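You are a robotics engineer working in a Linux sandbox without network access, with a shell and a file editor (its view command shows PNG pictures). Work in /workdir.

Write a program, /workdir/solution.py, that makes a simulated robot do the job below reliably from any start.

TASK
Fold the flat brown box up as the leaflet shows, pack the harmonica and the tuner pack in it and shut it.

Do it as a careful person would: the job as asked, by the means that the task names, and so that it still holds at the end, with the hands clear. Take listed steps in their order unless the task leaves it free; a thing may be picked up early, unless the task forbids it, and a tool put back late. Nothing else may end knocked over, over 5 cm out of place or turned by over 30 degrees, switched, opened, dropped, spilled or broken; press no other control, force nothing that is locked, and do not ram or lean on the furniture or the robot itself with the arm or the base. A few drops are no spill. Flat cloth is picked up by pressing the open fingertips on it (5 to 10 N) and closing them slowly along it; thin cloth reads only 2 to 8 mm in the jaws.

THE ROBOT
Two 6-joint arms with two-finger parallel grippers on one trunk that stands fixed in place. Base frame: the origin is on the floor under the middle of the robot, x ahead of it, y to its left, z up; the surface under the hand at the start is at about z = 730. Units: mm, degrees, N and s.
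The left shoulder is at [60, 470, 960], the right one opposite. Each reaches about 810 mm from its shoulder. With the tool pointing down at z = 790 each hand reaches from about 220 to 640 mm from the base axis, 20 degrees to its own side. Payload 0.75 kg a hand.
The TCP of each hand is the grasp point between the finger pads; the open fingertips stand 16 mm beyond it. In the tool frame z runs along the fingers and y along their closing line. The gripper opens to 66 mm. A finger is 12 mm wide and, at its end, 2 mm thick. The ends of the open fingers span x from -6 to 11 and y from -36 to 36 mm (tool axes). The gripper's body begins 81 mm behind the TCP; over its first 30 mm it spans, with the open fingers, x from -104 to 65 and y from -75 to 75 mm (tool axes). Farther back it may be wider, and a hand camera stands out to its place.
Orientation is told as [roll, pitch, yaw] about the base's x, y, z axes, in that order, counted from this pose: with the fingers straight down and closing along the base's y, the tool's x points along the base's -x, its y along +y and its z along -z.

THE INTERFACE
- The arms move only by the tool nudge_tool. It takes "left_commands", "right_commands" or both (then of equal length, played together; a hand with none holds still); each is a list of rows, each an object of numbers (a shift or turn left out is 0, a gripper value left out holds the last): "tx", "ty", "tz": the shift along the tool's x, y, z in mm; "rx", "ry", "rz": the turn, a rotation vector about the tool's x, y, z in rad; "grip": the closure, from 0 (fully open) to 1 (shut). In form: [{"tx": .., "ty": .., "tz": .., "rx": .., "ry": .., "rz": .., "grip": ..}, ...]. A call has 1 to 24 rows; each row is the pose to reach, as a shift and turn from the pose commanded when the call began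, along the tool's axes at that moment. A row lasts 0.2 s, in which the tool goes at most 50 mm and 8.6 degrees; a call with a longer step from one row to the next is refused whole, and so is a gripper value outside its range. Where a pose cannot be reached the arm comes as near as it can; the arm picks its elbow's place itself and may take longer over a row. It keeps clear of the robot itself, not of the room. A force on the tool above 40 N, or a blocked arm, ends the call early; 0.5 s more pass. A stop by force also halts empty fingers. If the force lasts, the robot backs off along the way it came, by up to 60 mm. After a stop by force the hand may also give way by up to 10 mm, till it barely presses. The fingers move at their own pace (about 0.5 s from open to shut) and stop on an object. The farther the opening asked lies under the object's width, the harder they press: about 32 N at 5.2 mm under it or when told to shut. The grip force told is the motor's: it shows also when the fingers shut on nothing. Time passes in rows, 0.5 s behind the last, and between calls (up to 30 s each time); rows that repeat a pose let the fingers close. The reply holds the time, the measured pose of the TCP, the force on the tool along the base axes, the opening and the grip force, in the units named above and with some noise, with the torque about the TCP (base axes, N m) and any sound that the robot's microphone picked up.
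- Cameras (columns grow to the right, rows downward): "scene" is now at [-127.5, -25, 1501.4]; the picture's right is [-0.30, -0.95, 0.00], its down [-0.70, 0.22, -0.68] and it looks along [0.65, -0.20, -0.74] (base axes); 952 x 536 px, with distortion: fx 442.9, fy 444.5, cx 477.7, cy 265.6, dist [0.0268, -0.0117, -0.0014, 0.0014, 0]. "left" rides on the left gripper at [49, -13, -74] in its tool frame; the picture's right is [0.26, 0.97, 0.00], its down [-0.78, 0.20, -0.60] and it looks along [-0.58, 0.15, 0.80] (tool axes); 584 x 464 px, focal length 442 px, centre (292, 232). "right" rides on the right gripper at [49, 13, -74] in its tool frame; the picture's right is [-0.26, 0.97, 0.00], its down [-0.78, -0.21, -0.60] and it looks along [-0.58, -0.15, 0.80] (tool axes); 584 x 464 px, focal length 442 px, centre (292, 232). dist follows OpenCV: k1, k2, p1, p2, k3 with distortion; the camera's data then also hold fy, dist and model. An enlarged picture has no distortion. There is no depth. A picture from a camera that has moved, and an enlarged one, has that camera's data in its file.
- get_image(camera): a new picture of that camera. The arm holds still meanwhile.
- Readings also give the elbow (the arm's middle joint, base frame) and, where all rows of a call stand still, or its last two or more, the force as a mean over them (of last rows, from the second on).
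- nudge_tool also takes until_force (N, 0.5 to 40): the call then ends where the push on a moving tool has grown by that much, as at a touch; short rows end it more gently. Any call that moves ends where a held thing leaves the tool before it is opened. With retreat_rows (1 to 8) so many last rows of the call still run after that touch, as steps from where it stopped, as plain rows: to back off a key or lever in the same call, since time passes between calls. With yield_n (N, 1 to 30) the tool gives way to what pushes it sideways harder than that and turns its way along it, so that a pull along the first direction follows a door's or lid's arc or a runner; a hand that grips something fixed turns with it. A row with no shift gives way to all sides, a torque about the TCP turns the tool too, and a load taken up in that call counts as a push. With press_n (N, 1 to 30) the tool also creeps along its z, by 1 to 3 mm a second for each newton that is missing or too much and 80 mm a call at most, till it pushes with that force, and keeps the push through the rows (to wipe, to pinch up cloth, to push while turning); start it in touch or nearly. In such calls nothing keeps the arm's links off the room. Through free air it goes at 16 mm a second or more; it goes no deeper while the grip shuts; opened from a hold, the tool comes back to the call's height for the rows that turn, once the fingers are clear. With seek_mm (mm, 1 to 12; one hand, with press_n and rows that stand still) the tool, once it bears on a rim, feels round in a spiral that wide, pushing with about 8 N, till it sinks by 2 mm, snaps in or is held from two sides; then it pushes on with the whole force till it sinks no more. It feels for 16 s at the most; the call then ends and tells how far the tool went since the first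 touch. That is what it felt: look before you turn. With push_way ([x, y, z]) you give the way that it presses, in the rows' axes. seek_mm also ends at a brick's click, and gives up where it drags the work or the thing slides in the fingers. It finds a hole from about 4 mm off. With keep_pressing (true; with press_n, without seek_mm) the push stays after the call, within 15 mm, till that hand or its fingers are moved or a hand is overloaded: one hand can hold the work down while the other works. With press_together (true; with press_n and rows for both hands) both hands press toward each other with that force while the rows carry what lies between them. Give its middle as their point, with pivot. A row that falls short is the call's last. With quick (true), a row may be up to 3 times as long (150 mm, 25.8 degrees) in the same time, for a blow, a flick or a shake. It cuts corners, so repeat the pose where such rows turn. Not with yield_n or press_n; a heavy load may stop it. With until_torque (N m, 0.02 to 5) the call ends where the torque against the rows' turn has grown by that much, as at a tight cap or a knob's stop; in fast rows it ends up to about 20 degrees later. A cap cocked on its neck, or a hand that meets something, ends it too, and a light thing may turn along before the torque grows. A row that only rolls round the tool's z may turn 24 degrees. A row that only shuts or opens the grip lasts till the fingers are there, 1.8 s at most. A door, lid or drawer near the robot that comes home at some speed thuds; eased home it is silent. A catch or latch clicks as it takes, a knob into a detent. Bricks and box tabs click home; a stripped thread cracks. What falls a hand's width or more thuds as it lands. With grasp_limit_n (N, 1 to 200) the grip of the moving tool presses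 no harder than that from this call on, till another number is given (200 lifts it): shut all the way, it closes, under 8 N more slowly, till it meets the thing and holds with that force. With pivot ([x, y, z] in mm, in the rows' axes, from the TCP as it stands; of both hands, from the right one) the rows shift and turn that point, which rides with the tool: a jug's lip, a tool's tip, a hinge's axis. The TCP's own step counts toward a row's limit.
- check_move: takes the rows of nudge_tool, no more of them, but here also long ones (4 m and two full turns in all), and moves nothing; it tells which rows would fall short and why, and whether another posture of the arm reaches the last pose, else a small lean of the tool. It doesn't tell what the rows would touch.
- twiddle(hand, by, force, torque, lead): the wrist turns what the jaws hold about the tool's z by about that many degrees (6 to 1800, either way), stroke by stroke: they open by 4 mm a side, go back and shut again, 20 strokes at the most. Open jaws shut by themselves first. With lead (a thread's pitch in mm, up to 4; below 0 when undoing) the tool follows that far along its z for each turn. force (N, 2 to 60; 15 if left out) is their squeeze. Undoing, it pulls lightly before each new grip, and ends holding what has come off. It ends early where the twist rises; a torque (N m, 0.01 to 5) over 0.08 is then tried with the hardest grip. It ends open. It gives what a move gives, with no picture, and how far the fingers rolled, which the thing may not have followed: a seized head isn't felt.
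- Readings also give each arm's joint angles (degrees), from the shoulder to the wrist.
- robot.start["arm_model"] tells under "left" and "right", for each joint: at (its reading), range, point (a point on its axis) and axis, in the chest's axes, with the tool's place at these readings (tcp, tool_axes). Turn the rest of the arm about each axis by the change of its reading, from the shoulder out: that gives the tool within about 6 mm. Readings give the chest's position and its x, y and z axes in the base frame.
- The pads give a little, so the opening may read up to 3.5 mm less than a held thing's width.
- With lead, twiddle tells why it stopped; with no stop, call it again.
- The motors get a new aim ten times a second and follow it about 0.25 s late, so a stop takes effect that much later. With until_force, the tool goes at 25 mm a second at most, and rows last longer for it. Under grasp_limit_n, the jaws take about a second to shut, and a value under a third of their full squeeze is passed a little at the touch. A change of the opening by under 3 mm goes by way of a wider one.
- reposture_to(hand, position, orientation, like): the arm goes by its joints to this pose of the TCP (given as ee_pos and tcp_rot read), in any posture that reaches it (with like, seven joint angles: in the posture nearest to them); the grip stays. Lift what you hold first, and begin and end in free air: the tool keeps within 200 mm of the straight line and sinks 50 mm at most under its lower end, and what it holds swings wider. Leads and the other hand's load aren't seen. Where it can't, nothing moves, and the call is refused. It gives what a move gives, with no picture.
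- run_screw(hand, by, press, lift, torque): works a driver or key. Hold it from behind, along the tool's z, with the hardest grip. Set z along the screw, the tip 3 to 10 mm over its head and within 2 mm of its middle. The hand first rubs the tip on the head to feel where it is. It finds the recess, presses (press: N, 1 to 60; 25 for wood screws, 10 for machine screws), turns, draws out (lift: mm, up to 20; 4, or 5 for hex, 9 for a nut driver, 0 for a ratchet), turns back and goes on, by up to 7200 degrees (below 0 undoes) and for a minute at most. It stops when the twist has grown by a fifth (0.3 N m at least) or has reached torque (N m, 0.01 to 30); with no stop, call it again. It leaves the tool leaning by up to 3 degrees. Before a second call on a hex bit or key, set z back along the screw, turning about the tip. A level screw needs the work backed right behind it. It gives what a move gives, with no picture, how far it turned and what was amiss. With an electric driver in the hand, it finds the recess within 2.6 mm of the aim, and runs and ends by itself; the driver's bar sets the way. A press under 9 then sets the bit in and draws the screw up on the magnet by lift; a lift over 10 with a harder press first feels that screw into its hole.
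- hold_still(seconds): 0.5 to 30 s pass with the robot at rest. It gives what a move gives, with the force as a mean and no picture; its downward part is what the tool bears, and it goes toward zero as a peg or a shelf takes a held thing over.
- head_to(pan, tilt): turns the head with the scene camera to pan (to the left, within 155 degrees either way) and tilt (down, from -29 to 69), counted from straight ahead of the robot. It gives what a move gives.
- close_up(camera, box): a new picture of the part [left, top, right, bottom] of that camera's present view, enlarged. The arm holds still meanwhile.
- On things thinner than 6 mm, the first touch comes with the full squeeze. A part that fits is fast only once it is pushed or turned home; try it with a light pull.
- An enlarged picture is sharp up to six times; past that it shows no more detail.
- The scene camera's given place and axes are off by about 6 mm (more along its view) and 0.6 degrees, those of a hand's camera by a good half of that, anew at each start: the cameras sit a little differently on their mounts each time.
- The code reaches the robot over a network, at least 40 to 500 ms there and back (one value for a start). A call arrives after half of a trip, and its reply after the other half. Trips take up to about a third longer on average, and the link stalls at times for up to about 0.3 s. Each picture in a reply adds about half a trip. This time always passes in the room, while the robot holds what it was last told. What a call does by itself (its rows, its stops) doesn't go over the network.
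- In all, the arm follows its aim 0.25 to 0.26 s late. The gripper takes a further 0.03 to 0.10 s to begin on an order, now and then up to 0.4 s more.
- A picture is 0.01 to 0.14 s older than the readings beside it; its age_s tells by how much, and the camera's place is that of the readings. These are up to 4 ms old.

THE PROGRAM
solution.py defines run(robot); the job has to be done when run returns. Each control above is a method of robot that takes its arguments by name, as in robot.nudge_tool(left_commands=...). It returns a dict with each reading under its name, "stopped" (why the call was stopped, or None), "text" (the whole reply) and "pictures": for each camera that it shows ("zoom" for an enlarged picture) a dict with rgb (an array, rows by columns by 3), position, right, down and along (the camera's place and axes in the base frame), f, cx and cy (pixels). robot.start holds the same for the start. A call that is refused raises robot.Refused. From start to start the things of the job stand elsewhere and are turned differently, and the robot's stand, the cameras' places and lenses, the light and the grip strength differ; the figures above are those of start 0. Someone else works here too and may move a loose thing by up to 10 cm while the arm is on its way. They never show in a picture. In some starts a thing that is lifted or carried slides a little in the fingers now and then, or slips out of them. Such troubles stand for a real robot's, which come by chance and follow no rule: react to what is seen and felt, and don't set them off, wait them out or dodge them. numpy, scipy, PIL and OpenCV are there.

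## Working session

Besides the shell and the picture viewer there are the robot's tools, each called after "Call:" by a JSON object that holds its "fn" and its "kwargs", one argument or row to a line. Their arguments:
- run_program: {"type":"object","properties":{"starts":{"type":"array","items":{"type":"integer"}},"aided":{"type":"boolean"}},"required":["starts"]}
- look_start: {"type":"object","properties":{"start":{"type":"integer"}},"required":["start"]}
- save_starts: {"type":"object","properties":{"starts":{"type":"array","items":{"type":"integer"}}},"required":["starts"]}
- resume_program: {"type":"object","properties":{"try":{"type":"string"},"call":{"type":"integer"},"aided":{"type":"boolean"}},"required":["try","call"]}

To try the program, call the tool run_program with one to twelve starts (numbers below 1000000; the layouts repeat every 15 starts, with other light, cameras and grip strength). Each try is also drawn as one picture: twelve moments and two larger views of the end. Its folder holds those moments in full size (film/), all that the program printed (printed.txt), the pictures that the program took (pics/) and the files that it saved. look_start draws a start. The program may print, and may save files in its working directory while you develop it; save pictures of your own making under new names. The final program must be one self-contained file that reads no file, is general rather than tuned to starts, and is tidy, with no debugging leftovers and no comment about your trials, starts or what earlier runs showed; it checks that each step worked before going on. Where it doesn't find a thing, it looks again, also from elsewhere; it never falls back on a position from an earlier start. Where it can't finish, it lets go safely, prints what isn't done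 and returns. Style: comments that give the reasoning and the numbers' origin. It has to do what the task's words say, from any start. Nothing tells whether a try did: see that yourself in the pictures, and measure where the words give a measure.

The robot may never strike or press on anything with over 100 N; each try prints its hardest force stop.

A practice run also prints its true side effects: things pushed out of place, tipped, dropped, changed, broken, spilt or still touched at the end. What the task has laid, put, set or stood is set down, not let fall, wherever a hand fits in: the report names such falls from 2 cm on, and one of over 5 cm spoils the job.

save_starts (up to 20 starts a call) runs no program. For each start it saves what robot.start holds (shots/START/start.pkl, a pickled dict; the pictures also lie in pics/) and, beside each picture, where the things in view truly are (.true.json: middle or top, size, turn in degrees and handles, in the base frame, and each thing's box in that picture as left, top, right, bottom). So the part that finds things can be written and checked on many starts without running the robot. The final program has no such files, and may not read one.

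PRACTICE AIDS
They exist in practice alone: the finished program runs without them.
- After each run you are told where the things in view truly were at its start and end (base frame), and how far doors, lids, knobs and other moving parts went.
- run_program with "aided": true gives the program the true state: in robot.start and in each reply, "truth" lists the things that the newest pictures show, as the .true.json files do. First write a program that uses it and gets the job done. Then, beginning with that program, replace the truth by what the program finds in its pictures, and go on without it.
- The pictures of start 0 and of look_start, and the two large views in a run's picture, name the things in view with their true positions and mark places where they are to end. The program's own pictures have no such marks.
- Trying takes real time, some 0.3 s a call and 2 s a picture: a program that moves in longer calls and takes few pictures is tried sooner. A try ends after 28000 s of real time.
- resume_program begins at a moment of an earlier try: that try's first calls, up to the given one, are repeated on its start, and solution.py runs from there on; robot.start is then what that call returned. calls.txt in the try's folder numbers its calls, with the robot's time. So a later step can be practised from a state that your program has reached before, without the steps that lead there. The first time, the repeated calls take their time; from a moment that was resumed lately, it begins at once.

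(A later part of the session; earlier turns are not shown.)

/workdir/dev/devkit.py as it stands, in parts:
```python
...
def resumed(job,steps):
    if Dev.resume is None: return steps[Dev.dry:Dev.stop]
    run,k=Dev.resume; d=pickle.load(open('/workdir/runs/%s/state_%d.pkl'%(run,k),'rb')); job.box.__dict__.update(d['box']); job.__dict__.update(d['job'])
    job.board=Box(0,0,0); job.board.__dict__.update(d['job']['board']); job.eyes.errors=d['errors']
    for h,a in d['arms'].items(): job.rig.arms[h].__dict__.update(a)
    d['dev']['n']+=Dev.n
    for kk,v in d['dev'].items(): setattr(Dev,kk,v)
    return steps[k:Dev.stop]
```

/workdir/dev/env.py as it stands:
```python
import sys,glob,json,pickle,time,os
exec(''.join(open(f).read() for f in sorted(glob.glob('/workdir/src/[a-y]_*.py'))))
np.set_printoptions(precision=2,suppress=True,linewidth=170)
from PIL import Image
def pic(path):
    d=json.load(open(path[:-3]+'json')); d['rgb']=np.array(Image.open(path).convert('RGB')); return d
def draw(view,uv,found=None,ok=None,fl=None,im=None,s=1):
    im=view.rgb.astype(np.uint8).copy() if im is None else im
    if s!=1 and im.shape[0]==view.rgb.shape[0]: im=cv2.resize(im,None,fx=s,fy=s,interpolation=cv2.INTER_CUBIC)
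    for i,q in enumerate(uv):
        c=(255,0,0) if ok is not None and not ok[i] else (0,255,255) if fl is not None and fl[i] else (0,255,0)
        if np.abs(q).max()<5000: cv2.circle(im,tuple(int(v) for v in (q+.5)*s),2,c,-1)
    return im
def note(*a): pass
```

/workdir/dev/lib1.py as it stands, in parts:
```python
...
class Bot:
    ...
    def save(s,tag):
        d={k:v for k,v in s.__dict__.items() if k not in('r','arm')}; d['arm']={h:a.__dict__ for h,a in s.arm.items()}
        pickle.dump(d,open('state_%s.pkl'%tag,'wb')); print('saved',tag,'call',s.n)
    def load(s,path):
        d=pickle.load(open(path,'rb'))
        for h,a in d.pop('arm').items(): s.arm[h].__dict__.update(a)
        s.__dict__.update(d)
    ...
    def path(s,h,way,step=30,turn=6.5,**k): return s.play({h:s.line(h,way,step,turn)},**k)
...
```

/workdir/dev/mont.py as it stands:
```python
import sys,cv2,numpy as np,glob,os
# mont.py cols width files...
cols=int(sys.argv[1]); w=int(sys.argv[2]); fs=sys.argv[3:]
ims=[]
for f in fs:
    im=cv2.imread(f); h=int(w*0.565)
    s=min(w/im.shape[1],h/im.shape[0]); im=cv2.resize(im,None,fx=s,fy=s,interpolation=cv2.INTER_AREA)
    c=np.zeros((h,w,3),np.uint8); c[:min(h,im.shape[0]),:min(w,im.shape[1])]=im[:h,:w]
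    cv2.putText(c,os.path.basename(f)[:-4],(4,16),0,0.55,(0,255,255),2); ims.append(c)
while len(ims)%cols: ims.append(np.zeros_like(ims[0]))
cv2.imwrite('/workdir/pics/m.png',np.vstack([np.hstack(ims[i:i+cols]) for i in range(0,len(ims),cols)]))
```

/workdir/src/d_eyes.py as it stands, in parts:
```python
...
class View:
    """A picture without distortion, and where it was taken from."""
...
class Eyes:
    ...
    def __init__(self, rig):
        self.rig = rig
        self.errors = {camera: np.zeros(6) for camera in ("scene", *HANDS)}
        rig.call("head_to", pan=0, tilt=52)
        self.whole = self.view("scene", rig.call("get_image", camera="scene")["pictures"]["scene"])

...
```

Call:
{"fn": "run_program", "kwargs": {
  "starts": [0,5,10,13],
  "aided": true
}}

```text
start 0: the program ran to its end; ended at 67 s after 48 calls; force stops 0; side effects: none; picture: runs/038_start0/film.png
truly, at the start (base frame, mm): flat brown box middle [451.0, -34.0, 739.0], turned -180.0 degrees; harmonica middle [517.0, 221.0, 748.0], turned 159.0 degrees; flat brown box inside top [451.0, -36.0, 741.0], turned -180.0 degrees; tuner pack middle [549.0, -430.0, 749.0], turned 180.0 degrees; flat brown box right lid wing middle [350.0, -249.0, 739.0], turned to 0.0 degrees (shut 90.0, open 0.0); flat brown box right back ear middle [339.0, -142.0, 739.0], turned to 0.0 degrees (shut 90.0, open 0.0); flat brown box lid middle [452.0, -245.0, 739.0], turned to 0.0 degrees (shut 90.0, open 0.0); flat brown box back wall middle [452.0, -142.0, 739.0], turned to -0.0 degrees (shut 90.0, open 0.0); black work board middle [452.0, -112.0, 734.0], turned -90.0 degrees; flat brown box right side middle [338.0, -34.0, 739.0], turned to -0.0 degrees (shut 90.0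, open 0.0); flat brown box lid flap middle [453.0, -344.0, 739.0], turned to 0.0 degrees (shut 90.0, open 0.0); flat brown box left lid wing middle [555.0, -248.0, 739.0], turned to 0.0 degrees (shut 90.0, open 0.0); flat brown box left back ear middle [565.0, -141.0, 739.0], turned to 0.0 degrees (shut 90.0, open 0.0); flat brown box right front ear middle [338.0, 73.0, 739.0], turned to -0.0 degrees (shut 90.0, open 0.0); flat brown box left side middle [564.0, -33.0, 739.0], turned to -0.0 degrees (shut 90.0, open 0.0); flat brown box front wall middle [451.0, 74.0, 739.0], turned to -0.0 degrees (shut 90.0, open 0.0)
truly, at the end (base frame, mm): flat brown box middle [416.0, -30.0, 739.0], turned 177.0 degrees; harmonica middle [517.0, 221.0, 748.0], turned 159.0 degrees; flat brown box inside top [416.0, -32.0, 741.0], turned 177.0 degrees; tuner pack middle [549.0, -430.0, 749.0], turned 180.0 degrees; flat brown box left side middle [529.0, -35.0, 745.0], turned to 11.0 degrees (shut 90.0, open 0.0); flat brown box left back ear middle [524.0, -142.0, 745.0], turned to 1.0 degrees (shut 90.0, open 0.0); flat brown box right front ear middle [308.0, 82.0, 740.0], turned to 0.0 degrees (shut 90.0, open 0.0); flat brown box right side middle [303.0, -25.0, 740.0], turned to 1.0 degrees (shut 90.0, open 0.0); black work board middle [452.0, -112.0, 734.0], turned -90.0 degrees; flat brown box front wall middle [421.0, 78.0, 740.0], turned to 0.0 degrees (shut 90.0, open 0.0); flat brown box back wall middle [411.0, -138.0, 740.0], turned to 0.0 degrees (shut 90.0, open 0.0); flat brown box wall top middle [422.0, 108.0, 740.0], turned to -0.0 degrees (shut 90.0, open 0.0); flat brown box left front ear middle [533.0, 72.0, 745.0], turned to 0.1 degrees (shut 90.0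, open 0.0); flat brown box inner wall middle [423.0, 137.0, 740.0], turned to 0.0 degrees (shut 90.0, open 0.0); flat brown box left lid wing middle [509.0, -249.0, 740.0], turned to 1.4 degrees (shut 90.0, open 0.0); flat brown box right back ear middle [298.0, -132.0, 740.0], turned to 0.0 degrees (shut 90.0, open 0.0)
truly, parts that move: flat brown box right lid wing turns from 90 (shut) to 0 (open) degrees: 0 at the start, 0 to 0 on the way, 0 at the end; flat brown box right back ear turns from 90 (shut) to 0 (open) degrees: 0 at the start, 0 to 0 on the way, 0 at the end; flat brown box lid turns from 90 (shut) to 0 (open) degrees: 0 at the start, 0 to 0 on the way, 0 at the end; flat brown box back wall turns from 90 (shut) to 0 (open) degrees: -0 at the start, -0 to 10 on the way, 0 at the end; flat brown box right side turns from 90 (shut) to 0 (open) degrees: -0 at the start, -0 to 5.9 on the way, 1 at the end; flat brown box lid flap turns from 90 (shut) to 0 (open) degrees: 0 at the start, 0 to 0 on the way, -0 at the end; flat brown box left lid wing turns from 90 (shut) to 0 (open) degrees: 0 at the start, 0 to 3.7 on the way, 1.4 at the end; flat brown box left back ear turns from 90 (shut) to 0 (open) degrees: 0 at the start, 0 to 1 on the way, 1 at the end
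== 0 find the blank: call 2 t 1
blank (83, 176) [447.2 -49.6 738. ] -0.006472271997317121
agree 1.00 [149, 40, 38, 26, 90, 36, 25, 105, 24, 158] gauge [-0.4  2.8  0.5] board (array([-2.7,  0. ,  0. ]), np.float64(-0.0))
== 1 slide it to the board's edge: call 16 t 15
goal -35 -6
 19 look moved [-0.3  0. ] err [-0.3  0.   0. ]  |  
 21 look moved [-1.6 -0.6] err [-0.3 -0.1 -0. ]  |  
== 2 start a side's crease: call 21 t 28
  24 beside: L[-114  61  4] e[0 1 -1] F[-1 3 1] g66 R[125 -47  0] e[-1 -2 -5] F[-2 -1 19] g0 | [-0.3 -0.1 -0. ] 0 
  27 tipped: L[-39 68 155] e[10 8 -1] F[-1 0 -1] g66 R[126 -47  2] e[0 -2 -3] F[-2 -2 19] g0 | [-25.3  -1.1   0.5] 42 back 10, side- 6, wing+ 4, side+ 33
 30 look moved [2.6 1.2] err [ 0.3 -0.9  0. ] side+=11 | back -0, side- 1, wing+ 1, side+ 10 
FAILED start a side's crease
  33 beside: L[-112  60  6] e[2 0 2] F[1 0 1] g66 R[126 -48  0] e[0 -3 -5] F[-4 -3 21] g0 | [ 0.3 -0.9  0.3] 4 side+ 4
  36 tipped: L[-37 70 153] e[13 10 -3] F[-2 0 -2] g66 R[127 -48  2] e[1 -3 -3] F[-3 -1 24] g0 | [-24.7  -1.9   0.8] 42 back 10, side- 5, side+ 32
 39 look moved [1.2 2.1] err [ 0.6 -0.8  0.1] side+=10 | back 0, side- 1, side+ 10 
FAILED start a side's crease
  42 beside: L[-112  64  3] e[1 4 -2] F[-1 2 2] g66 R[125 -45  0] e[-1 0 -5] F[2 2 22] g0 | [ 0.6 -0.8  0.1] 2 side+ 2
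  45 tipped: L[-40 69 153] e[9 9 -3] F[-2 -1 -3] g66 R[126 -45  2] e[0 0 -3] F[0 0 23] g0 | [-23.4  -0.8   0.8] 42 back 10, side- 5, wing+ 4, side+ 33
 48 look moved [0.4 1.4] err [-0.  -0.4  0. ] side+=11 | back 0, side- 1, wing+ 1, side+ 11 
FAILED start a side's crease

start 5: the program ran to its end; ended at 26 s after 21 calls; force stops 1, the hardest at 44 N; side effects: box board is still touched; picture: runs/038_start5/film.png
truly, at the start (base frame, mm): flat brown box middle [336.0, -36.0, 739.0], turned -179.0 degrees; harmonica middle [275.0, 256.0, 748.0], turned 76.0 degrees; flat brown box inside top [336.0, -37.0, 741.0], turned -179.0 degrees; tuner pack middle [362.0, -480.0, 749.0], turned 94.0 degrees; flat brown box front wall middle [334.0, 73.0, 739.0], turned to -0.0 degrees (shut 90.0, open 0.0); flat brown box wall top middle [333.0, 103.0, 739.0], turned to -0.0 degrees (shut 90.0, open 0.0); flat brown box inner wall middle [332.0, 132.0, 739.0], turned to -0.0 degrees (shut 90.0, open 0.0); flat brown box left front ear middle [447.0, 75.0, 739.0], turned to -0.0 degrees (shut 90.0, open 0.0); flat brown box right front ear middle [221.0, 69.0, 739.0], turned to -0.0 degrees (shut 90.0, open 0.0); flat brown box left side middle [450.0, -33.0, 739.0], turned to -0.0 degrees (shut 90.0, open 0.0); flat brown box right side middle [223.0, -38.0, 739.0], turned to -0.0 degrees (shut 90.0, open 0.0); black work board middle [338.0, -113.0, 734.0], turned -89.0 degrees; flat brown box lid flap middle [344.0, -345.0, 739.0], turned to 0.0 degrees (shut 90.0, open 0.0); flat brown box back wall middle [339.0, -144.0, 739.0], turned to -0.0 degrees (shut 90.0, open 0.0); flat brown box lid middle [342.0, -247.0, 739.0], turned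 to 0.0 degrees (shut 90.0, open 0.0); flat brown box left lid wing middle [444.0, -248.0, 739.0], turned to 0.0 degrees (shut 90.0, open 0.0)
truly, at the end (base frame, mm): flat brown box middle [336.0, -36.0, 739.0], turned -179.0 degrees; harmonica middle [275.0, 256.0, 748.0], turned 76.0 degrees; flat brown box inside top [336.0, -37.0, 741.0], turned -179.0 degrees; tuner pack middle [362.0, -480.0, 749.0], turned 94.0 degrees; flat brown box right front ear middle [221.0, 69.0, 739.0], turned to -0.0 degrees (shut 90.0, open 0.0); flat brown box lid flap middle [344.0, -345.0, 739.0], turned to 0.0 degrees (shut 90.0, open 0.0); flat brown box inner wall middle [332.0, 132.0, 739.0], turned to -0.0 degrees (shut 90.0, open 0.0); flat brown box wall top middle [333.0, 103.0, 739.0], turned to -0.0 degrees (shut 90.0, open 0.0); flat brown box right lid wing middle [239.0, -253.0, 739.0], turned to 0.0 degrees (shut 90.0, open 0.0); flat brown box front wall middle [334.0, 73.0, 739.0], turned to -0.0 degrees (shut 90.0, open 0.0); flat brown box lid middle [342.0, -247.0, 739.0], turned to 0.0 degrees (shut 90.0, open 0.0); flat brown box right side middle [223.0, -38.0, 739.0], turned to -0.0 degrees (shut 90.0, open 0.0); flat brown box left lid wing middle [444.0, -248.0, 739.0], turned to 0.0 degrees (shut 90.0, open 0.0); flat brown box left front ear middle [447.0, 75.0, 739.0], turned to -0.0 degrees (shut 90.0, open 0.0); flat brown box right back ear middle [226.0, -146.0, 739.0], turned to 0.0 degrees (shut 90.0, open 0.0); flat brown box back wall middle [339.0, -144.0, 739.0], turned to -0.0 degrees (shut 90.0, open 0.0)
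truly, parts that move: flat brown box front wall turns from 90 (shut) to 0 (open) degrees: -0 at the start, -0 to -0 on the way, -0 at the end; flat brown box wall top turns from 90 (shut) to 0 (open) degrees: -0 at the start, -0 to -0 on the way, -0 at the end; flat brown box inner wall turns from 90 (shut) to 0 (open) degrees: -0 at the start, -0 to -0 on the way, -0 at the end; flat brown box left front ear turns from 90 (shut) to 0 (open) degrees: -0 at the start, -0 to -0 on the way, -0 at the end; flat brown box right front ear turns from 90 (shut) to 0 (open) degrees: -0 at the start, -0 to -0 on the way, -0 at the end; flat brown box left side turns from 90 (shut) to 0 (open) degrees: -0 at the start, -0 to -0 on the way, -0 at the end; flat brown box right side turns from 90 (shut) to 0 (open) degrees: -0 at the start, -0 to -0 on the way, -0 at the end; flat brown box lid flap turns from 90 (shut) to 0 (open) degrees: 0 at the start, 0 to 0 on the way, 0 at the end
== 0 find the blank: call 2 t 1
blank (73, 119) [319.1 -23.9 738. ] 0.6972101361183375
agree 0.96 [114, 49, 44, 24, 75, 34, 25, 121, 30, 106] gauge [-3.5 -1.7  0.2] board (array([-2.6, -0. ,  0. ]), np.float64(0.0))
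== 1 slide it to the board's edge: call 16 t 14
goal 35 5.994931565892671
 19 look moved [-0.  -0.1] err [-0.  -0.1 -0. ]  |  
STOP 20 stopped in row 10 (left hand): the force on the tool passed its limit at 44 N (the readings are from after the stop); the commanded pose is now the me
TROUBLE slide it to the board's edge stopped in row 10 (left hand): the force on the tool passed its limit at 44 N (the readings are from after the stop); the commanded pose is now the measured one
  21 trouble: L[-87 160  3] e[0 0 0] F[-7 6 12] g0 R[-80 -304  3] e[0 0 0] F[4 -1 4] g0 | [-0.  -0.1 -0. ] 0

start 10: the program ran to its end; ended at 30 s after 21 calls; force stops 1, the hardest at 52 N; side effects: box board is still touched; picture: runs/038_start10/film.png
truly, at the start (base frame, mm): flat brown box middle [421.0, 91.0, 739.0], turned -180.0 degrees; harmonica middle [455.0, 367.0, 748.0], turned 4.0 degrees; flat brown box inside top [421.0, 89.0, 741.0], turned -180.0 degrees; tuner pack middle [430.0, -360.0, 749.0], turned 117.0 degrees; flat brown box right front ear middle [308.0, 198.0, 739.0], turned to -0.0 degrees (shut 90.0, open 0.0); flat brown box right side middle [308.0, 90.0, 739.0], turned to -0.0 degrees (shut 90.0, open 0.0); flat brown box right lid wing middle [319.0, -124.0, 739.0], turned to 0.0 degrees (shut 90.0, open 0.0); flat brown box front wall middle [421.0, 199.0, 739.0], turned to -0.0 degrees (shut 90.0, open 0.0); flat brown box wall top middle [421.0, 229.0, 739.0], turned to -0.0 degrees (shut 90.0, open 0.0); flat brown box lid middle [422.0, -121.0, 739.0], turned to 0.0 degrees (shut 90.0, open 0.0); flat brown box inner wall middle [421.0, 258.0, 739.0], turned to -0.0 degrees (shut 90.0, open 0.0); flat brown box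 right back ear middle [308.0, -17.0, 739.0], turned to 0.0 degrees (shut 90.0, open 0.0); flat brown box lid flap middle [422.0, -219.0, 739.0], turned to 0.0 degrees (shut 90.0, open 0.0); flat brown box back wall middle [421.0, -18.0, 739.0], turned to -0.0 degrees (shut 90.0, open 0.0); black work board middle [421.0, 13.0, 734.0], turned -90.0 degrees; flat brown box left lid wing middle [524.0, -124.0, 739.0], turned to 0.0 degrees (shut 90.0, open 0.0)
truly, at the end (base frame, mm): flat brown box middle [421.0, 91.0, 739.0], turned -180.0 degrees; harmonica middle [455.0, 367.0, 748.0], turned 4.0 degrees; flat brown box inside top [421.0, 89.0, 741.0], turned -180.0 degrees; tuner pack middle [430.0, -360.0, 749.0], turned 117.0 degrees; flat brown box right front ear middle [308.0, 198.0, 739.0], turned to -0.0 degrees (shut 90.0, open 0.0); flat brown box lid flap middle [422.0, -219.0, 739.0], turned to 0.0 degrees (shut 90.0, open 0.0); flat brown box inner wall middle [421.0, 258.0, 739.0], turned to -0.0 degrees (shut 90.0, open 0.0); flat brown box wall top middle [421.0, 229.0, 739.0], turned to -0.0 degrees (shut 90.0, open 0.0); flat brown box right lid wing middle [319.0, -124.0, 739.0], turned to 0.0 degrees (shut 90.0, open 0.0); flat brown box front wall middle [421.0, 199.0, 739.0], turned to -0.0 degrees (shut 90.0, open 0.0); flat brown box lid middle [422.0, -121.0, 739.0], turned to 0.0 degrees (shut 90.0, open 0.0); flat brown box right side middle [308.0, 90.0, 739.0], turned to -0.0 degrees (shut 90.0, open 0.0); flat brown box right back ear middle [308.0, -17.0, 739.0], turned to 0.0 degrees (shut 90.0, open 0.0); flat brown box left front ear middle [534.0, 198.0, 739.0], turned to -0.0 degrees (shut 90.0, open 0.0); flat brown box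 left lid wing middle [524.0, -124.0, 739.0], turned to 0.0 degrees (shut 90.0, open 0.0); flat brown box back wall middle [421.0, -18.0, 739.0], turned to -0.0 degrees (shut 90.0, open 0.0)
truly, parts that move: flat brown box right front ear turns from 90 (shut) to 0 (open) degrees: -0 at the start, -0 to -0 on the way, -0 at the end; flat brown box right side turns from 90 (shut) to 0 (open) degrees: -0 at the start, -0 to -0 on the way, -0 at the end; flat brown box right lid wing turns from 90 (shut) to 0 (open) degrees: 0 at the start, 0 to 0 on the way, 0 at the end; flat brown box front wall turns from 90 (shut) to 0 (open) degrees: -0 at the start, -0 to -0 on the way, -0 at the end; flat brown box wall top turns from 90 (shut) to 0 (open) degrees: -0 at the start, -0 to -0 on the way, -0 at the end; flat brown box lid turns from 90 (shut) to 0 (open) degrees: 0 at the start, 0 to 0 on the way, 0 at the end; flat brown box inner wall turns from 90 (shut) to 0 (open) degrees: -0 at the start, -0 to -0 on the way, -0 at the end; flat brown box right back ear turns from 90 (shut) to 0 (open) degrees: 0 at the start, 0 to 0 on the way, 0 at the end
== 0 find the blank: call 2 t 1
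blank (79, 183) [428.5  86.6 738. ] 0.5048212645676123
agree 0.99 [159, 42, 45, 28, 88, 31, 24, 112, 28, 151] gauge [-1.  -0.5  0.2] board (array([-2.9, -0. ,  0. ]), np.float64(0.0))
== 1 slide it to the board's edge: call 16 t 16
goal 35 -6
 19 look moved [-0.1  0. ] err [-0.1  0.  -0. ]  |  
STOP 20 stopped in row 9 (right hand): the force on the tool passed its limit at 52 N (the readings are from after the stop); the commanded pose is now the me
TROUBLE slide it to the board's edge stopped in row 9 (right hand): the force on the tool passed its limit at 52 N (the readings are from after the stop); the commanded pose is now the measured one
  21 trouble: L[-87 161  1] e[0 0 0] F[4 0 3] g0 R[-82 -304  1] e[0 0 0] F[-8 -6 20] g0 | [-0.1  0.  -0. ] 0

start 13: the program ran to its end; ended at 437 s after 201 calls; force stops 0; side effects: gear box flap is still touched; picture: runs/038_start13/film.png
truly, at the start (base frame, mm): flat brown box middle [499.0, 19.0, 739.0], turned 180.0 degrees; harmonica middle [483.0, 355.0, 748.0], turned 177.0 degrees; flat brown box inside top [499.0, 17.0, 741.0], turned 180.0 degrees; tuner pack middle [536.0, -363.0, 749.0], turned -121.0 degrees; flat brown box right front ear middle [386.0, 127.0, 739.0], turned to -0.0 degrees (shut 90.0, open 0.0); flat brown box right back ear middle [385.0, -88.0, 739.0], turned to 0.0 degrees (shut 90.0, open 0.0); flat brown box right side middle [386.0, 19.0, 739.0], turned to -0.0 degrees (shut 90.0, open 0.0); flat brown box right lid wing middle [395.0, -195.0, 739.0], turned to 0.0 degrees (shut 90.0, open 0.0); flat brown box wall top middle [500.0, 157.0, 739.0], turned to -0.0 degrees (shut 90.0, open 0.0); flat brown box inner wall middle [500.0, 186.0, 739.0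], turned to -0.0 degrees (shut 90.0, open 0.0); flat brown box front wall middle [500.0, 127.0, 739.0], turned to -0.0 degrees (shut 90.0, open 0.0); flat brown box back wall middle [498.0, -89.0, 739.0], turned to -0.0 degrees (shut 90.0, open 0.0); black work board middle [498.0, -59.0, 734.0], turned -90.0 degrees; flat brown box lid middle [498.0, -192.0, 739.0], turned to 0.0 degrees (shut 90.0, open 0.0); flat brown box left front ear middle [613.0, 126.0, 739.0], turned to -0.0 degrees (shut 90.0, open 0.0); flat brown box lid flap middle [497.0, -291.0, 739.0], turned to 0.0 degrees (shut 90.0, open 0.0)
truly, at the end (base frame, mm): flat brown box middle [419.0, 35.0, 739.0], turned -179.0 degrees; harmonica middle [426.0, 341.0, 748.0], turned 178.0 degrees; flat brown box inside top [419.0, 33.0, 741.0], turned -179.0 degrees; tuner pack middle [395.0, 38.0, 752.0], turned -90.0 degrees; flat brown box lid flap middle [419.0, 110.0, 851.0], turned to 31.2 degrees (shut 90.0, open 0.0); flat brown box wall top middle [419.0, 113.0, 793.0], turned to 79.5 degrees (shut 90.0, open 0.0); flat brown box lid middle [420.0, 19.0, 823.0], turned to 71.1 degrees (shut 90.0, open 0.0); flat brown box back wall middle [420.0, -49.0, 766.0], turned to 85.2 degrees (shut 90.0, open 0.0); flat brown box left back ear middle [477.0, -43.0, 766.0], turned to 90.4 degrees (shut 90.0, open 0.0); flat brown box inner wall middle [419.0, 109.0, 768.0], turned to 99.5 degrees (shut 90.0, open 0.0); flat brown box front wall middle [419.0, 116.0, 766.0], turned to 89.6 degrees (shut 90.0, open 0.0); flat brown box right back ear middle [364.0, -44.0, 765.0], turned to 89.4 degrees (shut 90.0, open 0.0); flat brown box right lid wing middle [339.0, 29.0, 806.0], turned to 95.1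 degrees (shut 90.0, open 0.0); flat brown box right front ear middle [362.0, 112.0, 765.0], turned to 89.6 degrees (shut 90.0, open 0.0); flat brown box left lid wing middle [499.0, 31.0, 806.0], turned to 97.1 degrees (shut 90.0, open 0.0); black work board middle [498.0, -58.0, 734.0], turned -90.0 degrees
truly, parts that move: flat brown box right front ear turns from 90 (shut) to 0 (open) degrees: -0 at the start, -24.6 to 158.2 on the way, 89.6 at the end; flat brown box right back ear turns from 90 (shut) to 0 (open) degrees: 0 at the start, -24.5 to 158.8 on the way, 89.4 at the end; flat brown box right side turns from 90 (shut) to 0 (open) degrees: -0 at the start, -0 to 145.1 on the way, 91.2 at the end; flat brown box right lid wing turns from 90 (shut) to 0 (open) degrees: 0 at the start, 0 to 165.1 on the way, 95.1 at the end; flat brown box wall top turns from 90 (shut) to 0 (open) degrees: -0 at the start, -0.1 to 97.2 on the way, 79.5 at the end; flat brown box inner wall turns from 90 (shut) to 0 (open) degrees: -0 at the start, -0 to 109.3 on the way, 99.5 at the end; flat brown box front wall turns from 90 (shut) to 0 (open) degrees: -0 at the start, -0 to 90.7 on the way, 89.6 at the end; flat brown box back wall turns from 90 (shut) to 0 (open) degrees: -0 at the start, -2 to 90.8 on the way, 85.2 at the end
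 0.1 -1.5 -0.3] 0 
 163 item harmonica left err None res [np.float64(5.6), np.float64(5.6), np.float64(6.4), np.float64(6.4)] in box [ 12.9 313.3  10. ] 178.0 0 
 164 look moved [2.2 0.1] err [ 0.3 -0.3 -0.2] back=4 |  | WRONG lid 0/4
== 18 pack the tuner pack: call 164 t 370
 166 item tuner pack scene err None res [np.float64(7.4), np.float64(9.2), np.float64(10.0)] in box [ 110.2 -392.2   11. ] -121.0 0 
 168 item tuner pack right err None res [np.float64(3.1), np.float64(5.1), np.float64(7.2)] in box [ 110.2 -392.2   11. ] -121.0 0 
  170 holds tuner pack: L[-12 195 101] e[-2 1 3] F[4 -2 -2] g0 R[111 -391  6] e[0 1 1] F[-2 0 3] g47 | [ 0.3 -0.3 -0.2] 0 
  172 carries tuner pack: L[-12 196 101] e[-2 1 4] F[2 -1 -2] g0 R[-23  4 27] e[1 4 5] F[0 0 1] g47 | [ 0.3 -0.3 -0.1] 0 
 174 item tuner pack right err None res [np.float64(6.0), np.float64(6.2), np.float64(7.8)] in box [-24.3   4.7  14. ] -90.0 0 
 175 look moved [0. 0.] err [ 0.4 -0.3  0.1] back=4 |  
== 19 stand the lid up: call 175 t 392
  178 at lid: L[-12 89 20] e[-2 2 -1] F[-2 2 3] g0 R[-21 -293  26] e[-1 -2 -1] F[-3 0 5] g65 | [ 0.4 -0.3 -0.1] 0 
  180 under lid: L[-11 89 20] e[-1 1 -1] F[-2 2 2] g0 R[-17 -259  27] e[3 -7 -1] F[-2 -4 6] g65 | [ 0.4 -0.3 -0.1] 0 
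  182 lid over: L[-10 88 20] e[0 1 -1] F[-2 1 2] g0 R[-18 41 162] e[2 -2 -2] F[-4 -4 1] g65 | [ 0.4 -2.3  0.1] 0 back 90, lid 51
== 20 shut the lid: call 182 t 408
  184 upper on: L[-10 88 20] e[0 1 -1] F[0 2 1] g0 R[4 -17 114] e[4 -2 1] F[-5 -4 2] g65 | [ 0.4 -2.3  0.1] 0 
  186 slid: L[-9 88 19] e[1 1 -1] F[-1 1 1] g0 R[4 -77 70] e[4 1 6] F[5 2 0] g65 | [ 0.4 -2.3  0.1] 0 lid 45
  188 lid 64: L[-9 89 20] e[1 2 -1] F[0 2 2] g0 R[3 -62 62] e[4 -1 2] F[0 0 4] g56 | [ 0.4 -2.3  0.1] 0 lid 60
  190 before flap: L[-13 125 80] e[-3 0 0] F[-1 0 -3] g0 R[3 -62 61] e[3 -1 1] F[1 0 4] g56 | [ 0.4 -2.3  0.1] 0 
  192 flap in: L[-10 68 65] e[0 -1 0] F[3 3 -2] g0 R[3 -62 62] e[3 -1 3] F[-2 -7 11] g56 | [ 0.4 -3.3  0.1] 0 lid 57, flap 95
  194 lid 80: L[-10 71 61] e[0 2 -4] F[0 5 -5] g0 R[5 -60 60] e[5 -1 12] F[-6 -11 25] g60 | [-0.6 -6.3  0.1] 0 bear- 98, lid 61, flap 103, bear+ 98
  196 left off: L[-11 55 93] e[-1 0 0] F[-4 4 0] g0 R[0 -60 42] e[0 -1 -6] F[3 1 8] g60 | [ 0.4 -7.3 -0.4] 0 bear- 90, lid 85, flap 46, bear+ 92
  198 lid 90: L[-11 53 62] e[-1 -2 4] F[-2 1 12] g0 R[0 -60 41] e[0 -1 -4] F[-2 -3 3] g59 | [ 1.4 -7.3 -0.4] 0 lid 89, flap 12
 201 look moved [-0.4  6. ] err [ 0.8 -1.3 -0.1] lid=72 | back 85, lid 71, flap 31 | WRONG flap 90/31
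```

```bash
cd /workdir; sed 's/np.float64//g' runs/038_start13/printed.txt | cut -c1-210 | head -118; grep -h -A1 "tipped" runs/023_start0/printed.txt runs/025*/printed.txt| cut -c1-200
```

```text
== 0 find the blank: call 2 t 1
blank (54, 143) [495.2  12.  738. ] 0.1216164525417293
agree 0.99 [127, 43, 42, 26, 86, 35, 28, 109, 27, 155] gauge [-4.9  2.2  0.8] board (array([-2.9,  0. ,  0. ]), (-0.0))
== 1 slide it to the board's edge: call 16 t 21
goal -65 -6
 18 look moved [-0.6 -0. ] err [-0.6 -0.   0. ]  |  
 20 look moved [-1.9 -0.6] err [ 0.2 -1.1 -0. ]  |  
== 2 start a side's crease: call 20 t 36
  23 beside: L[-112  60  4] e[1 0 0] F[0 1 2] g66 R[128 -45  5] e[2 0 -1] F[1 -2 24] g0 | [ 0.2 -1.1  0. ] 0 
  26 tipped: L[-43 65 154] e[6 5 -2] F[-4 1 -2] g66 R[129 -45  5] e[3 0 -1] F[0 0 21] g0 | [-22.8  -3.1   1.1] 41 side- 7, back 13, wing+ 5, side+ 40
 29 look moved [2.  2.6] err [ 0.2 -0.5  0. ] side+=13 | side- 1, back 0, wing+ 1, side+ 13 
== 3 fold one side up: call 29 t 54
  32 beside side: L[-113  60  5] e[1 0 1] F[0 -1 0] g66 R[-1 -49  6] e[-1 1 -1] F[-4 -2 24] g0 | [ 0.2 -0.5 -0. ] 0 
  35 side held: L[-21 62 28] e[0 2 -5] F[-7 2 10] g66 R[2 -50  6] e[2 0 -1] F[0 -1 22] g0 | [-4.8  0.5  1.9] 0 fear- -25, bear- -24, side- 145
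 37 look moved [ 5.6 -1.2] err [ 0.7 -0.9 -0.1] side-=85 | fear- -11, bear- -11, side- 86 
== 4 fold the other side up: call 37 t 78
  39 beside side: L[112 60  8] e[0 0 -2] F[-3 1 1] g66 R[-2 -49  6] e[2 0 0] F[0 0 23] g0 | [ 0.7 -0.9 -0.1] 0 
  42 side held: L[18 59 33] e[-3 -1 1] F[8 0 6] g66 R[-2 -48  6] e[2 0 0] F[-2 -1 24] g0 | [ 0.7 -0.9 -0.3] 0 fear+ -25, side+ 145, bear+ -25
 44 look moved [-0.7  0.3] err [-0.  -0.5  0. ] side+=0 | fear+ -10, side+ 86, bear+ -10 | WRONG fear+ -23/-10 side+ 0/86 bear+ -23/-10
== 5 fold one front ear in: call 44 t 100
  49 ear held: L[80 44 24] e[3 3 -2] F[-3 3 1] g19 R[-2 -48  6] e[2 1 0] F[0 -1 23] g0 | [-0.  -0.5  0. ] 0 fear+ 159
 51 look moved [0.  0.1] err [ 0.  -0.4 -0. ] fear+=89 | fear+ 90 
== 6 fold the other front ear in: call 51 t 115
  56 ear held: L[-79 43 23] e[-2 2 -2] F[-2 4 1] g19 R[-1 -49  6] e[2 0 0] F[0 0 22] g0 | [ 0.  -0.4 -0.1] 0 fear- 158, side- 90
 58 look moved [ 0.3 -0.1] err [ 0.3 -0.6 -0.1] fear-=89 | fear- 89, side- 86 
== 7 raise the front wall: call 58 t 131
  62 lifted: L[-21 188 45] e[-2 0 -1] F[1 0 3] g66 R[-86 -4 62] e[3 2 1] F[4 5 -3] g2 | [-1.7  1.4  0.2] 7 side- 82, back 2
 66 look moved [ 2.5 -4.3] err [ 0.6  0.  -0. ] front=11 | top 5, inner 4, front 9, back 0 
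  68 front up: L[-22 32 106] e[-2 -1 -3] F[-3 6 4] g66 R[38 -10  6] e[1 1 0] F[0 -1 24] g0 | [ 0.6  0.  -0.1] 0 fear- 92, top 27, inner 13, front 91, fear+ 94
 71 look moved [ 0.3 -0. ] err [ 0.9 -0.  -0.1] front=45 | fear- 89, top 11, inner 1, front 46, fear+ 90 
== 8 roll the front wall over and lock it: call 71 t 158
  73 behind: L[-43 199 41] e[-1 -2 0] F[-2 2 2] g58 R[38 -10  6] e[1 1 0] F[0 -1 24] g0 | [ 0.9 -0.  -0.1] 0 
  78 rocked: L[-40 79 13] e[2 0 -1] F[-4 5 2] g9 R[38 -10  6] e[1 1 0] F[0 1 23] g0 | [ 0.9 -1.  -0.1] 0 side- 89, top 77, inner 104, front 90, side+ 89
   # 79 heard: click, click
  80 rocked: L[-40 79 13] e[2 0 -1] F[-4 5 3] g9 R[38 -10  6] e[1 1 0] F[1 1 23] g0 | [ 0.9 -1.  -0.1] 0 top 80, inner 101
 82 look moved [0.2 0.2] err [ 1.1 -0.8 -0.1]  |  
== 9 fold the far back ear in: call 82 t 185
  89 ear held: L[-43 81 14] e[-1 2 -2] F[4 -4 9] g8 R[78 -37 27] e[2 3 1] F[-6 -3 0] g19 | [ 3.1 -2.8  0.2] 0 bear+ 163
 91 look moved [-2.7  2.6] err [ 0.5 -0.1 -0.2] bear+=91 | bear+ 92 
== 10 fold the near back ear in: call 91 t 206
  97 ear held: L[-40 80 13] e[-1 5 -3] F[2 -1 10] g8 R[-74 -43 25] e[3 -3 -1] F[-2 -3 1] g19 | [-2.5 -4.1 -1.8] 0 bear- 158, side- 91
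 99 look moved [2.7 4.1] err [ 0.4 -0.1 -0. ] bear-=-1 | bear- 89 | WRONG bear- -1/89
== 11 raise the back wall: call 99 t 223
  104 lifted: L[-88  5 46] e[-1 0 -1] F[2 -4 -2] g2 R[-19 -323  44] e[1 2 -2] F[0 0 1] g66 | [ 0.1 -2.1 -0.4] 6 back -2
 108 look moved [-0.   4.7] err [ 0.9 -1.3 -0.2] back=7 | lid 4 | WRONG lid 0/4
  110 lid creased: L[-2 9 3] e[-3 0 -2] F[2 -2 28] g66 R[-17 25 226] e[3 -4 -2] F[-4 -6 0] g66 | [ 0.9 -1.3 -0.4] 0 back 90, lid 29, flap 2
 115 look moved [-0.3  0.5] err [ 0.6 -0.9 -0.3] back=34 | back 37 
== 12 bend the far wing: call 115 t 260
  118 wing rolled: L[-2 9 3] e[-3 0 -2] F[1 0 27] g66 R[70 -183 139] e[-1 0 1] F[4 4 -4] g2 | [ 0.6 -0.9 -0.3] 0 lid 8, wing+ 117
 121 look moved [-0.2 -0.1] err [ 0.3 -0.9 -0.3] back=35 wing+=62 |  
== 13 bend the near wing: call 121 t 274
  124 wing rolled: L[-2 9 3] e[-3 0 -2] F[1 1 28] g66 R[-67 -186 138] e[4 -2 1] F[-2 -3 2] g2 | [ 1.3 -0.9 -0.3] 0 wing- 118, flap -4
 127 look moved [-0.3  0.4] err [ 1.  -0.5 -0.2] back=37 wing-=61 | flap -1 
== 14 bend the flap: call 127 t 290
  129 at flap: L[-2 9 3] e[-3 0 -2] F[0 0 28] g66 R[-26 -249 157] e[-1 3 1] F[1 0 2] g66 | [ 1.  -0.5 -0.3] 0 
  131 flap rolled: L[-2 9 3] e[-3 0 -2] F[2 -1 27] g66 R[-25 -240 124] e[0 3 0] F[-8 -6 1] g2 | [ 1.  -0.5 -0.3] 0 wing- 62, lid 12, flap 101
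 134 look moved [ 0.2 -0.2] err [ 0.3 -0.7 -0.2] back=33 flap=53 | back 32, flap 52 
== 15 fold the far wing in: call 134 t 305
  137 lid down: L[-2 9 3] e[-3 1 -2] F[0 0 29] g66 R[45 -223  29] e[-1 2 0] F[4 0 2] g65 | [ 1.3 -0.7 -0.1] 0 lid 3, wing+ 105
  140 wing flat: L[-2 9 3] e[-3 1 -2] F[0 -2 28] g66 R[19 -226  6] e[-1 -1 0] F[2 -2 23] g64 | [ 1.3 -0.7  0. ] 0 lid -0, wing+ 168
 143 look moved [-0.4  0.1] err [ 0.9 -0.6 -0.3] back=4 wing+=97 | lid 3, wing+ 97 | WRONG lid 0/3
== 16 fold the near wing in: call 143 t 325
  146 lid down: L[-2 9 3] e[-3 1 -2] F[1 -1 28] g66 R[-45 -225  28] e[0 0 -1] F[-3 -1 2] g65 | [ 0.9 -1.6 -0.3] 0 wing- 99
  149 wing flat: L[-2 10 3] e[-3 1 -2] F[0 0 28] g66 R[-22 -226  6] e[-3 -1 0] F[-8 -6 21] g64 | [ 0.9 -1.6 -0.4] 0 wing- 165, lid -0
 152 look moved [0.2 0.1] err [ 0.1 -1.5 -0.3] back=4 wing-=95 | wing- 95, lid 3 
== 17 pack the harmonica: call 152 t 342
 155 item harmonica scene err None res [(5.0), (5.2), (15.0), (37.5)] in box [ 70.1 327.4  10. ] 177.0 0 
 157 item harmonica left err None res [(4.5), (4.5), (4.5), (8.2)] in box [ 13.9 313.3  10. ] 177.0 0 
  159 holds harmonica: L[70 326  4] e[0 -2 0] F[-1 0 2] g0 R[-53 -236  99] e[0 1 3] F[1 1 -1] g66 | [ 0.1 -1.5 -0.3] 0 back 2
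  161 carries harmonica: L[34 0 22] e[0 0 1] F[1 -1 2] g0 R[-53 -236 100] e[1 1 3] F[1 0 -1] g66 | [ 0.1 -1.5 -0.3] 0 
 163 item harmonica left err None res [(5.6), (5.6), (6.4), (6.4)] in box [ 12.9 313.3  10. ] 178.0 0 
 164 look moved [2.2 0.1] err [ 0.3 -0.3 -0.2] back=4 |  | WRONG lid 0/4
== 18 pack the tuner pack: call 164 t 370
 166 item tuner pack scene err None res [(7.4), (9.2), (10.0)] in box [ 110.2 -392.2   11. ] -121.0 0 
 168 item tuner pack right err None res [(3.1), (5.1), (7.2)] in box [ 110.2 -392.2   11. ] -121.0 0 
  170 holds tuner pack: L[-12 195 101] e[-2 1 3] F[4 -2 -2] g0 R[111 -391  6] e[0 1 1] F[-2 0 3] g47 | [ 0.3 -0.3 -0.2] 0 
  172 carries tuner pack: L[-12 196 101] e[-2 1 4] F[2 -1 -2] g0 R[-23  4 27] e[1 4 5] F[0 0 1] g47 | [ 0.3 -0.3 -0.1] 0 
 174 item tuner pack right err None res [(6.0), (6.2), (7.8)] in box [-24.3   4.7  14. ] -90.0 0 
 175 look moved [0. 0.] err [ 0.4 -0.3  0.1] back=4 |  
== 19 stand the lid up: call 175 t 392
  178 at lid: L[-12 89 20] e[-2 2 -1] F[-2 2 3] g0 R[-21 -293  26] e[-1 -2 -1] F[-3 0 5] g65 | [ 0.4 -0.3 -0.1] 0 
  180 under lid: L[-11 89 20] e[-1 1 -1] F[-2 2 2] g0 R[-17 -259  27] e[3 -7 -1] F[-2 -4 6] g65 | [ 0.4 -0.3 -0.1] 0 
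  182 lid over: L[-10 88 20] e[0 1 -1] F[-2 1 2] g0 R[-18 41 162] e[2 -2 -2] F[-4 -4 1] g65 | [ 0.4 -2.3  0.1] 0 back 90, lid 51
== 20 shut the lid: call 182 t 408
  184 upper on: L[-10 88 20] e[0 1 -1] F[0 2 1] g0 R[4 -17 114] e[4 -2 1] F[-5 -4 2] g65 | [ 0.4 -2.3  0.1] 0 
  186 slid: L[-9 88 19] e[1 1 -1] F[-1 1 1] g0 R[4 -77 70] e[4 1 6] F[5 2 0] g65 | [ 0.4 -2.3  0.1] 0 lid 45
  188 lid 64: L[-9 89 20] e[1 2 -1] F[0 2 2] g0 R[3 -62 62] e[4 -1 2] F[0 0 4] g56 | [ 0.4 -2.3  0.1] 0 lid 60
  190 before flap: L[-13 125 80] e[-3 0 0] F[-1 0 -3] g0 R[3 -62 61] e[3 -1 1] F[1 0 4] g56 | [ 0.4 -2.3  0.1] 0 
  192 flap in: L[-10 68 65] e[0 -1 0] F[3 3 -2] g0 R[3 -62 62] e[3 -1 3] F[-2 -7 11] g56 | [ 0.4 -3.3  0.1] 0 lid 57, flap 95
  194 lid 80: L[-10 71 61] e[0 2 -4] F[0 5 -5] g0 R[5 -60 60] e[5 -1 12] F[-6 -11 25] g60 | [-0.6 -6.3  0.1] 0 bear- 98, lid 61, flap 103, bear+ 98
  196 left off: L[-11 55 93] e[-1 0 0] F[-4 4 0] g0 R[0 -60 42] e[0 -1 -6] F[3 1 8] g60 | [ 0.4 -7.3 -0.4] 0 bear- 90, lid 85, flap 46, bear+ 92
  198 lid 90: L[-11 53 62] e[-1 -2 4] F[-2 1 12] g0 R[0 -60 41] e[0 -1 -4] F[-2 -3 3] g59 | [ 1.4 -7.3 -0.4] 0 lid 89, flap 12
 201 look moved [-0.4  6. ] err [ 0.8 -1.3 -0.1] lid=72 | back 85, lid 71, flap 31 | WRONG flap 90/31
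10 16s tipped: L[-47 65 153] e[2 5 -3] F[-5 -1 -2] g66 R[127 -45  5] e[1 0 0] F[1 0 26] g0
       BOX [22  1 58] yaw -1 tilt 40, back 12, side- 8, wing+ 4, side+ 38
```

```bash
cd /workdir && P=runs/038_start13/pics; python3 dev/mont.py 3 520 $P/186_zoom.png $P/188_zoom.png $P/190_zoom.png $P/192_zoom.png $P/194_zoom.png $P/196_zoom.png $P/198_zoom.png $P/201_zoom.png $P/175_zoom.png
```

```text
[ WARN:0@0.025] global loadsave.cpp:275 findDecoder imread_('runs/038_start13/pics/188_zoom.png'): can't open/read file: check file path/integrity
Traceback (most recent call last):
  File "/workdir/dev/mont.py", line 7, in <module>
    s=min(w/im.shape[1],h/im.shape[0]); im=cv2.resize(im,None,fx=s,fy=s,interpolation=cv2.INTER_AREA)
            ^^^^^^^^
AttributeError: 'NoneType' object has no attribute 'shape'
```

View /workdir/pics/m.png

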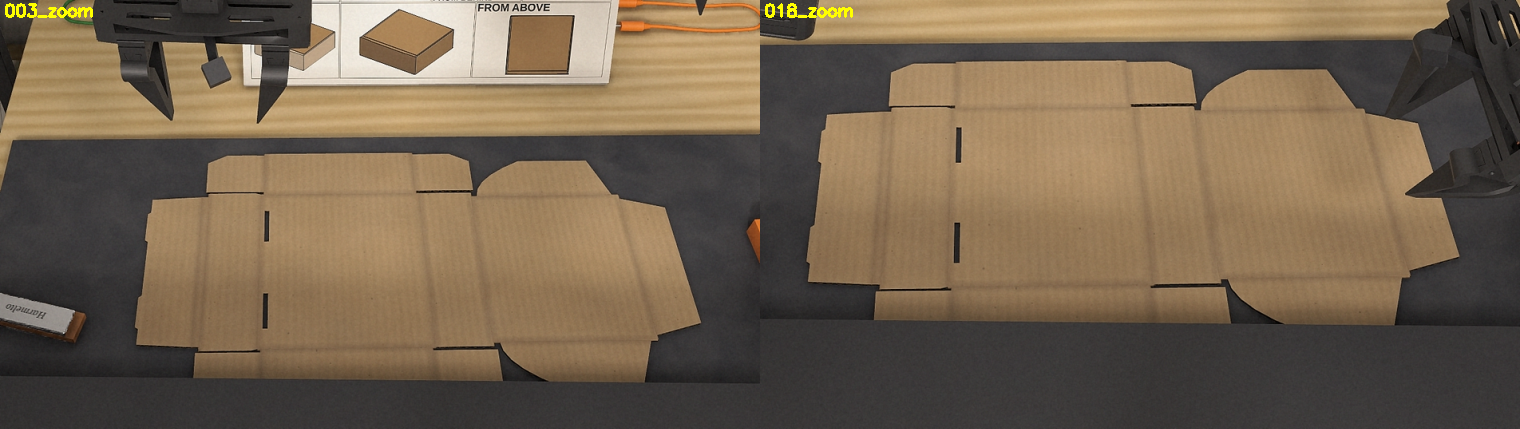

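```bash
cd /workdir && ls runs/038_start13/pics/*.png | sed 's/.*\///; s/.png//' | tr '\n' ' '; echo; tail -8 runs/038_start13/calls.txt | cut -c1-150; python3 -c "
import pickle;L=pickle.load(open('runs/038_start13/log.pkl','rb'));print([l['n'] for l in L]); print(L[0]['raw'].keys())"; cat runs/038_start13/pics/186_zoom.json
```

```text
000_left 000_right 000_scene 002_scene 003_zoom 005_left 006_right 009_left 010_right 013_left 014_right 017_left 018_right 019_zoom 022_zoom 025_zoom 029_zoom 033_zoom 037_zoom 041_zoom 046_zoom 048_zoom 051_zoom 056_zoom 058_zoom 065_zoom 067_zoom 074_zoom 076_zoom 081_zoom 086_zoom 089_zoom 092_zoom 094_zoom 101_zoom 103_zoom 105_zoom 114_zoom 116_zoom 123_zoom 125_zoom 131_zoom 136_zoom 138_zoom 144_zoom 147_zoom 151_zoom 154_zoom 158_zoom 160_zoom 162_zoom 166_zoom 169_zoom 173_zoom 176_zoom 179_zoom 183_zoom 186_zoom 189_zoom 192_left 194_zoom 196_zoom 198_left 199_zoom 201_zoom 204_right 206_zoom 208_zoom 210_right 211_zoom 215_zoom 217_zoom 219_zoom 221_zoom 223_zoom 225_zoom 228_zoom 230_zoom 232_zoom 234_zoom 236_zoom 239_zoom 
194 428.0 s close_up
195 429.8 s nudge_tool
196 430.2 s close_up
197 432.7 s nudge_tool
198 433.1 s close_up
199 434.9 s nudge_tool
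200 436.3 s nudge_tool
201 436.7 s close_up
[18, 20, 29, 37, 44, 51, 58, 66, 71, 82, 91, 99, 108, 115, 121, 127, 134, 143, 152, 155, 157, 163, 164, 166, 168, 174, 175, 201]
dict_keys(['position', 'right', 'down', 'along', 'f', 'cx', 'cy', 'age_s'])
{"position": [-128.8, 0.0, 1495.0], "right": [0.0016, -1.0, 0.0], "down": [-0.7869, -0.0013, -0.6171], "along": [0.6171, 0.001, -0.7869], "f": 1324.2, "cx": 339.9, "cy": 281.8, "age_s": 0.035}
```

```bash
cd /workdir && cat >> dev/env.py <<'E'
def pics_of(run):
    run='/workdir/runs/'+run
    calls=[int(l.split()[0]) for l in open(run+'/calls.txt') if l.split() and l.split()[-1] in('close_up','get_image')]
    fs=sorted((f for f in glob.glob(run+'/pics/*.png') if not os.path.basename(f).startswith('000_')),key=lambda f:int(os.path.basename(f).split('_')[0]))
    return dict(zip(calls[-len(fs):],fs))
def logs(run):
    P=pics_of(run)
    for l in pickle.load(open('/workdir/runs/'+run+'/log.pkl','rb')):
        if l['n'] not in P: continue
        v=View(l['camera'],dict(l['raw'],rgb=np.array(Image.open(P[l['n']]).convert('RGB'))),l['arms']); v.pose=l['pose']; l['view']=v; l['run']=run
        yield l
def mont(ims,cols,w,names=None,ar=.565):
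    out=[]
    for i,im in enumerate(ims):
        h=int(w*ar); s=min(w/im.shape[1],h/im.shape[0]); im=cv2.resize(im,None,fx=s,fy=s,interpolation=cv2.INTER_AREA if s<1 else cv2.INTER_CUBIC)
        c=np.zeros((h,w,3),np.uint8); c[:min(h,im.shape[0]),:min(w,im.shape[1])]=im[:h,:w]
        if names: cv2.putText(c,str(names[i]),(4,16),0,0.55,(255,255,0),2)
        out.append(c)
    while len(out)%cols: out.append(np.zeros_like(out[0]))
    Image.fromarray(np.vstack([np.hstack(out[i:i+cols]) for i in range(0,len(out),cols)])).save('/workdir/pics/m.png')
E
cat > dev/mc.py <<'E'
exec(open('/workdir/dev/env.py').read())
# mc.py cols width run call call ... [run call ...]
ims=[];names=[]
for a in sys.argv[3:]:
    if '_' in a: run=a; P=pics_of(a)
    else: ims.append(np.array(Image.open(P[int(a)]).convert('RGB'))); names.append(run[4:]+' '+a)
mont(ims,int(sys.argv[1]),int(sys.argv[2]),names,.62)
E
python3 dev/mc.py 3 520 038_start13 186 188 190 192 194 196 198 201 175
```

```text
(no output)
```

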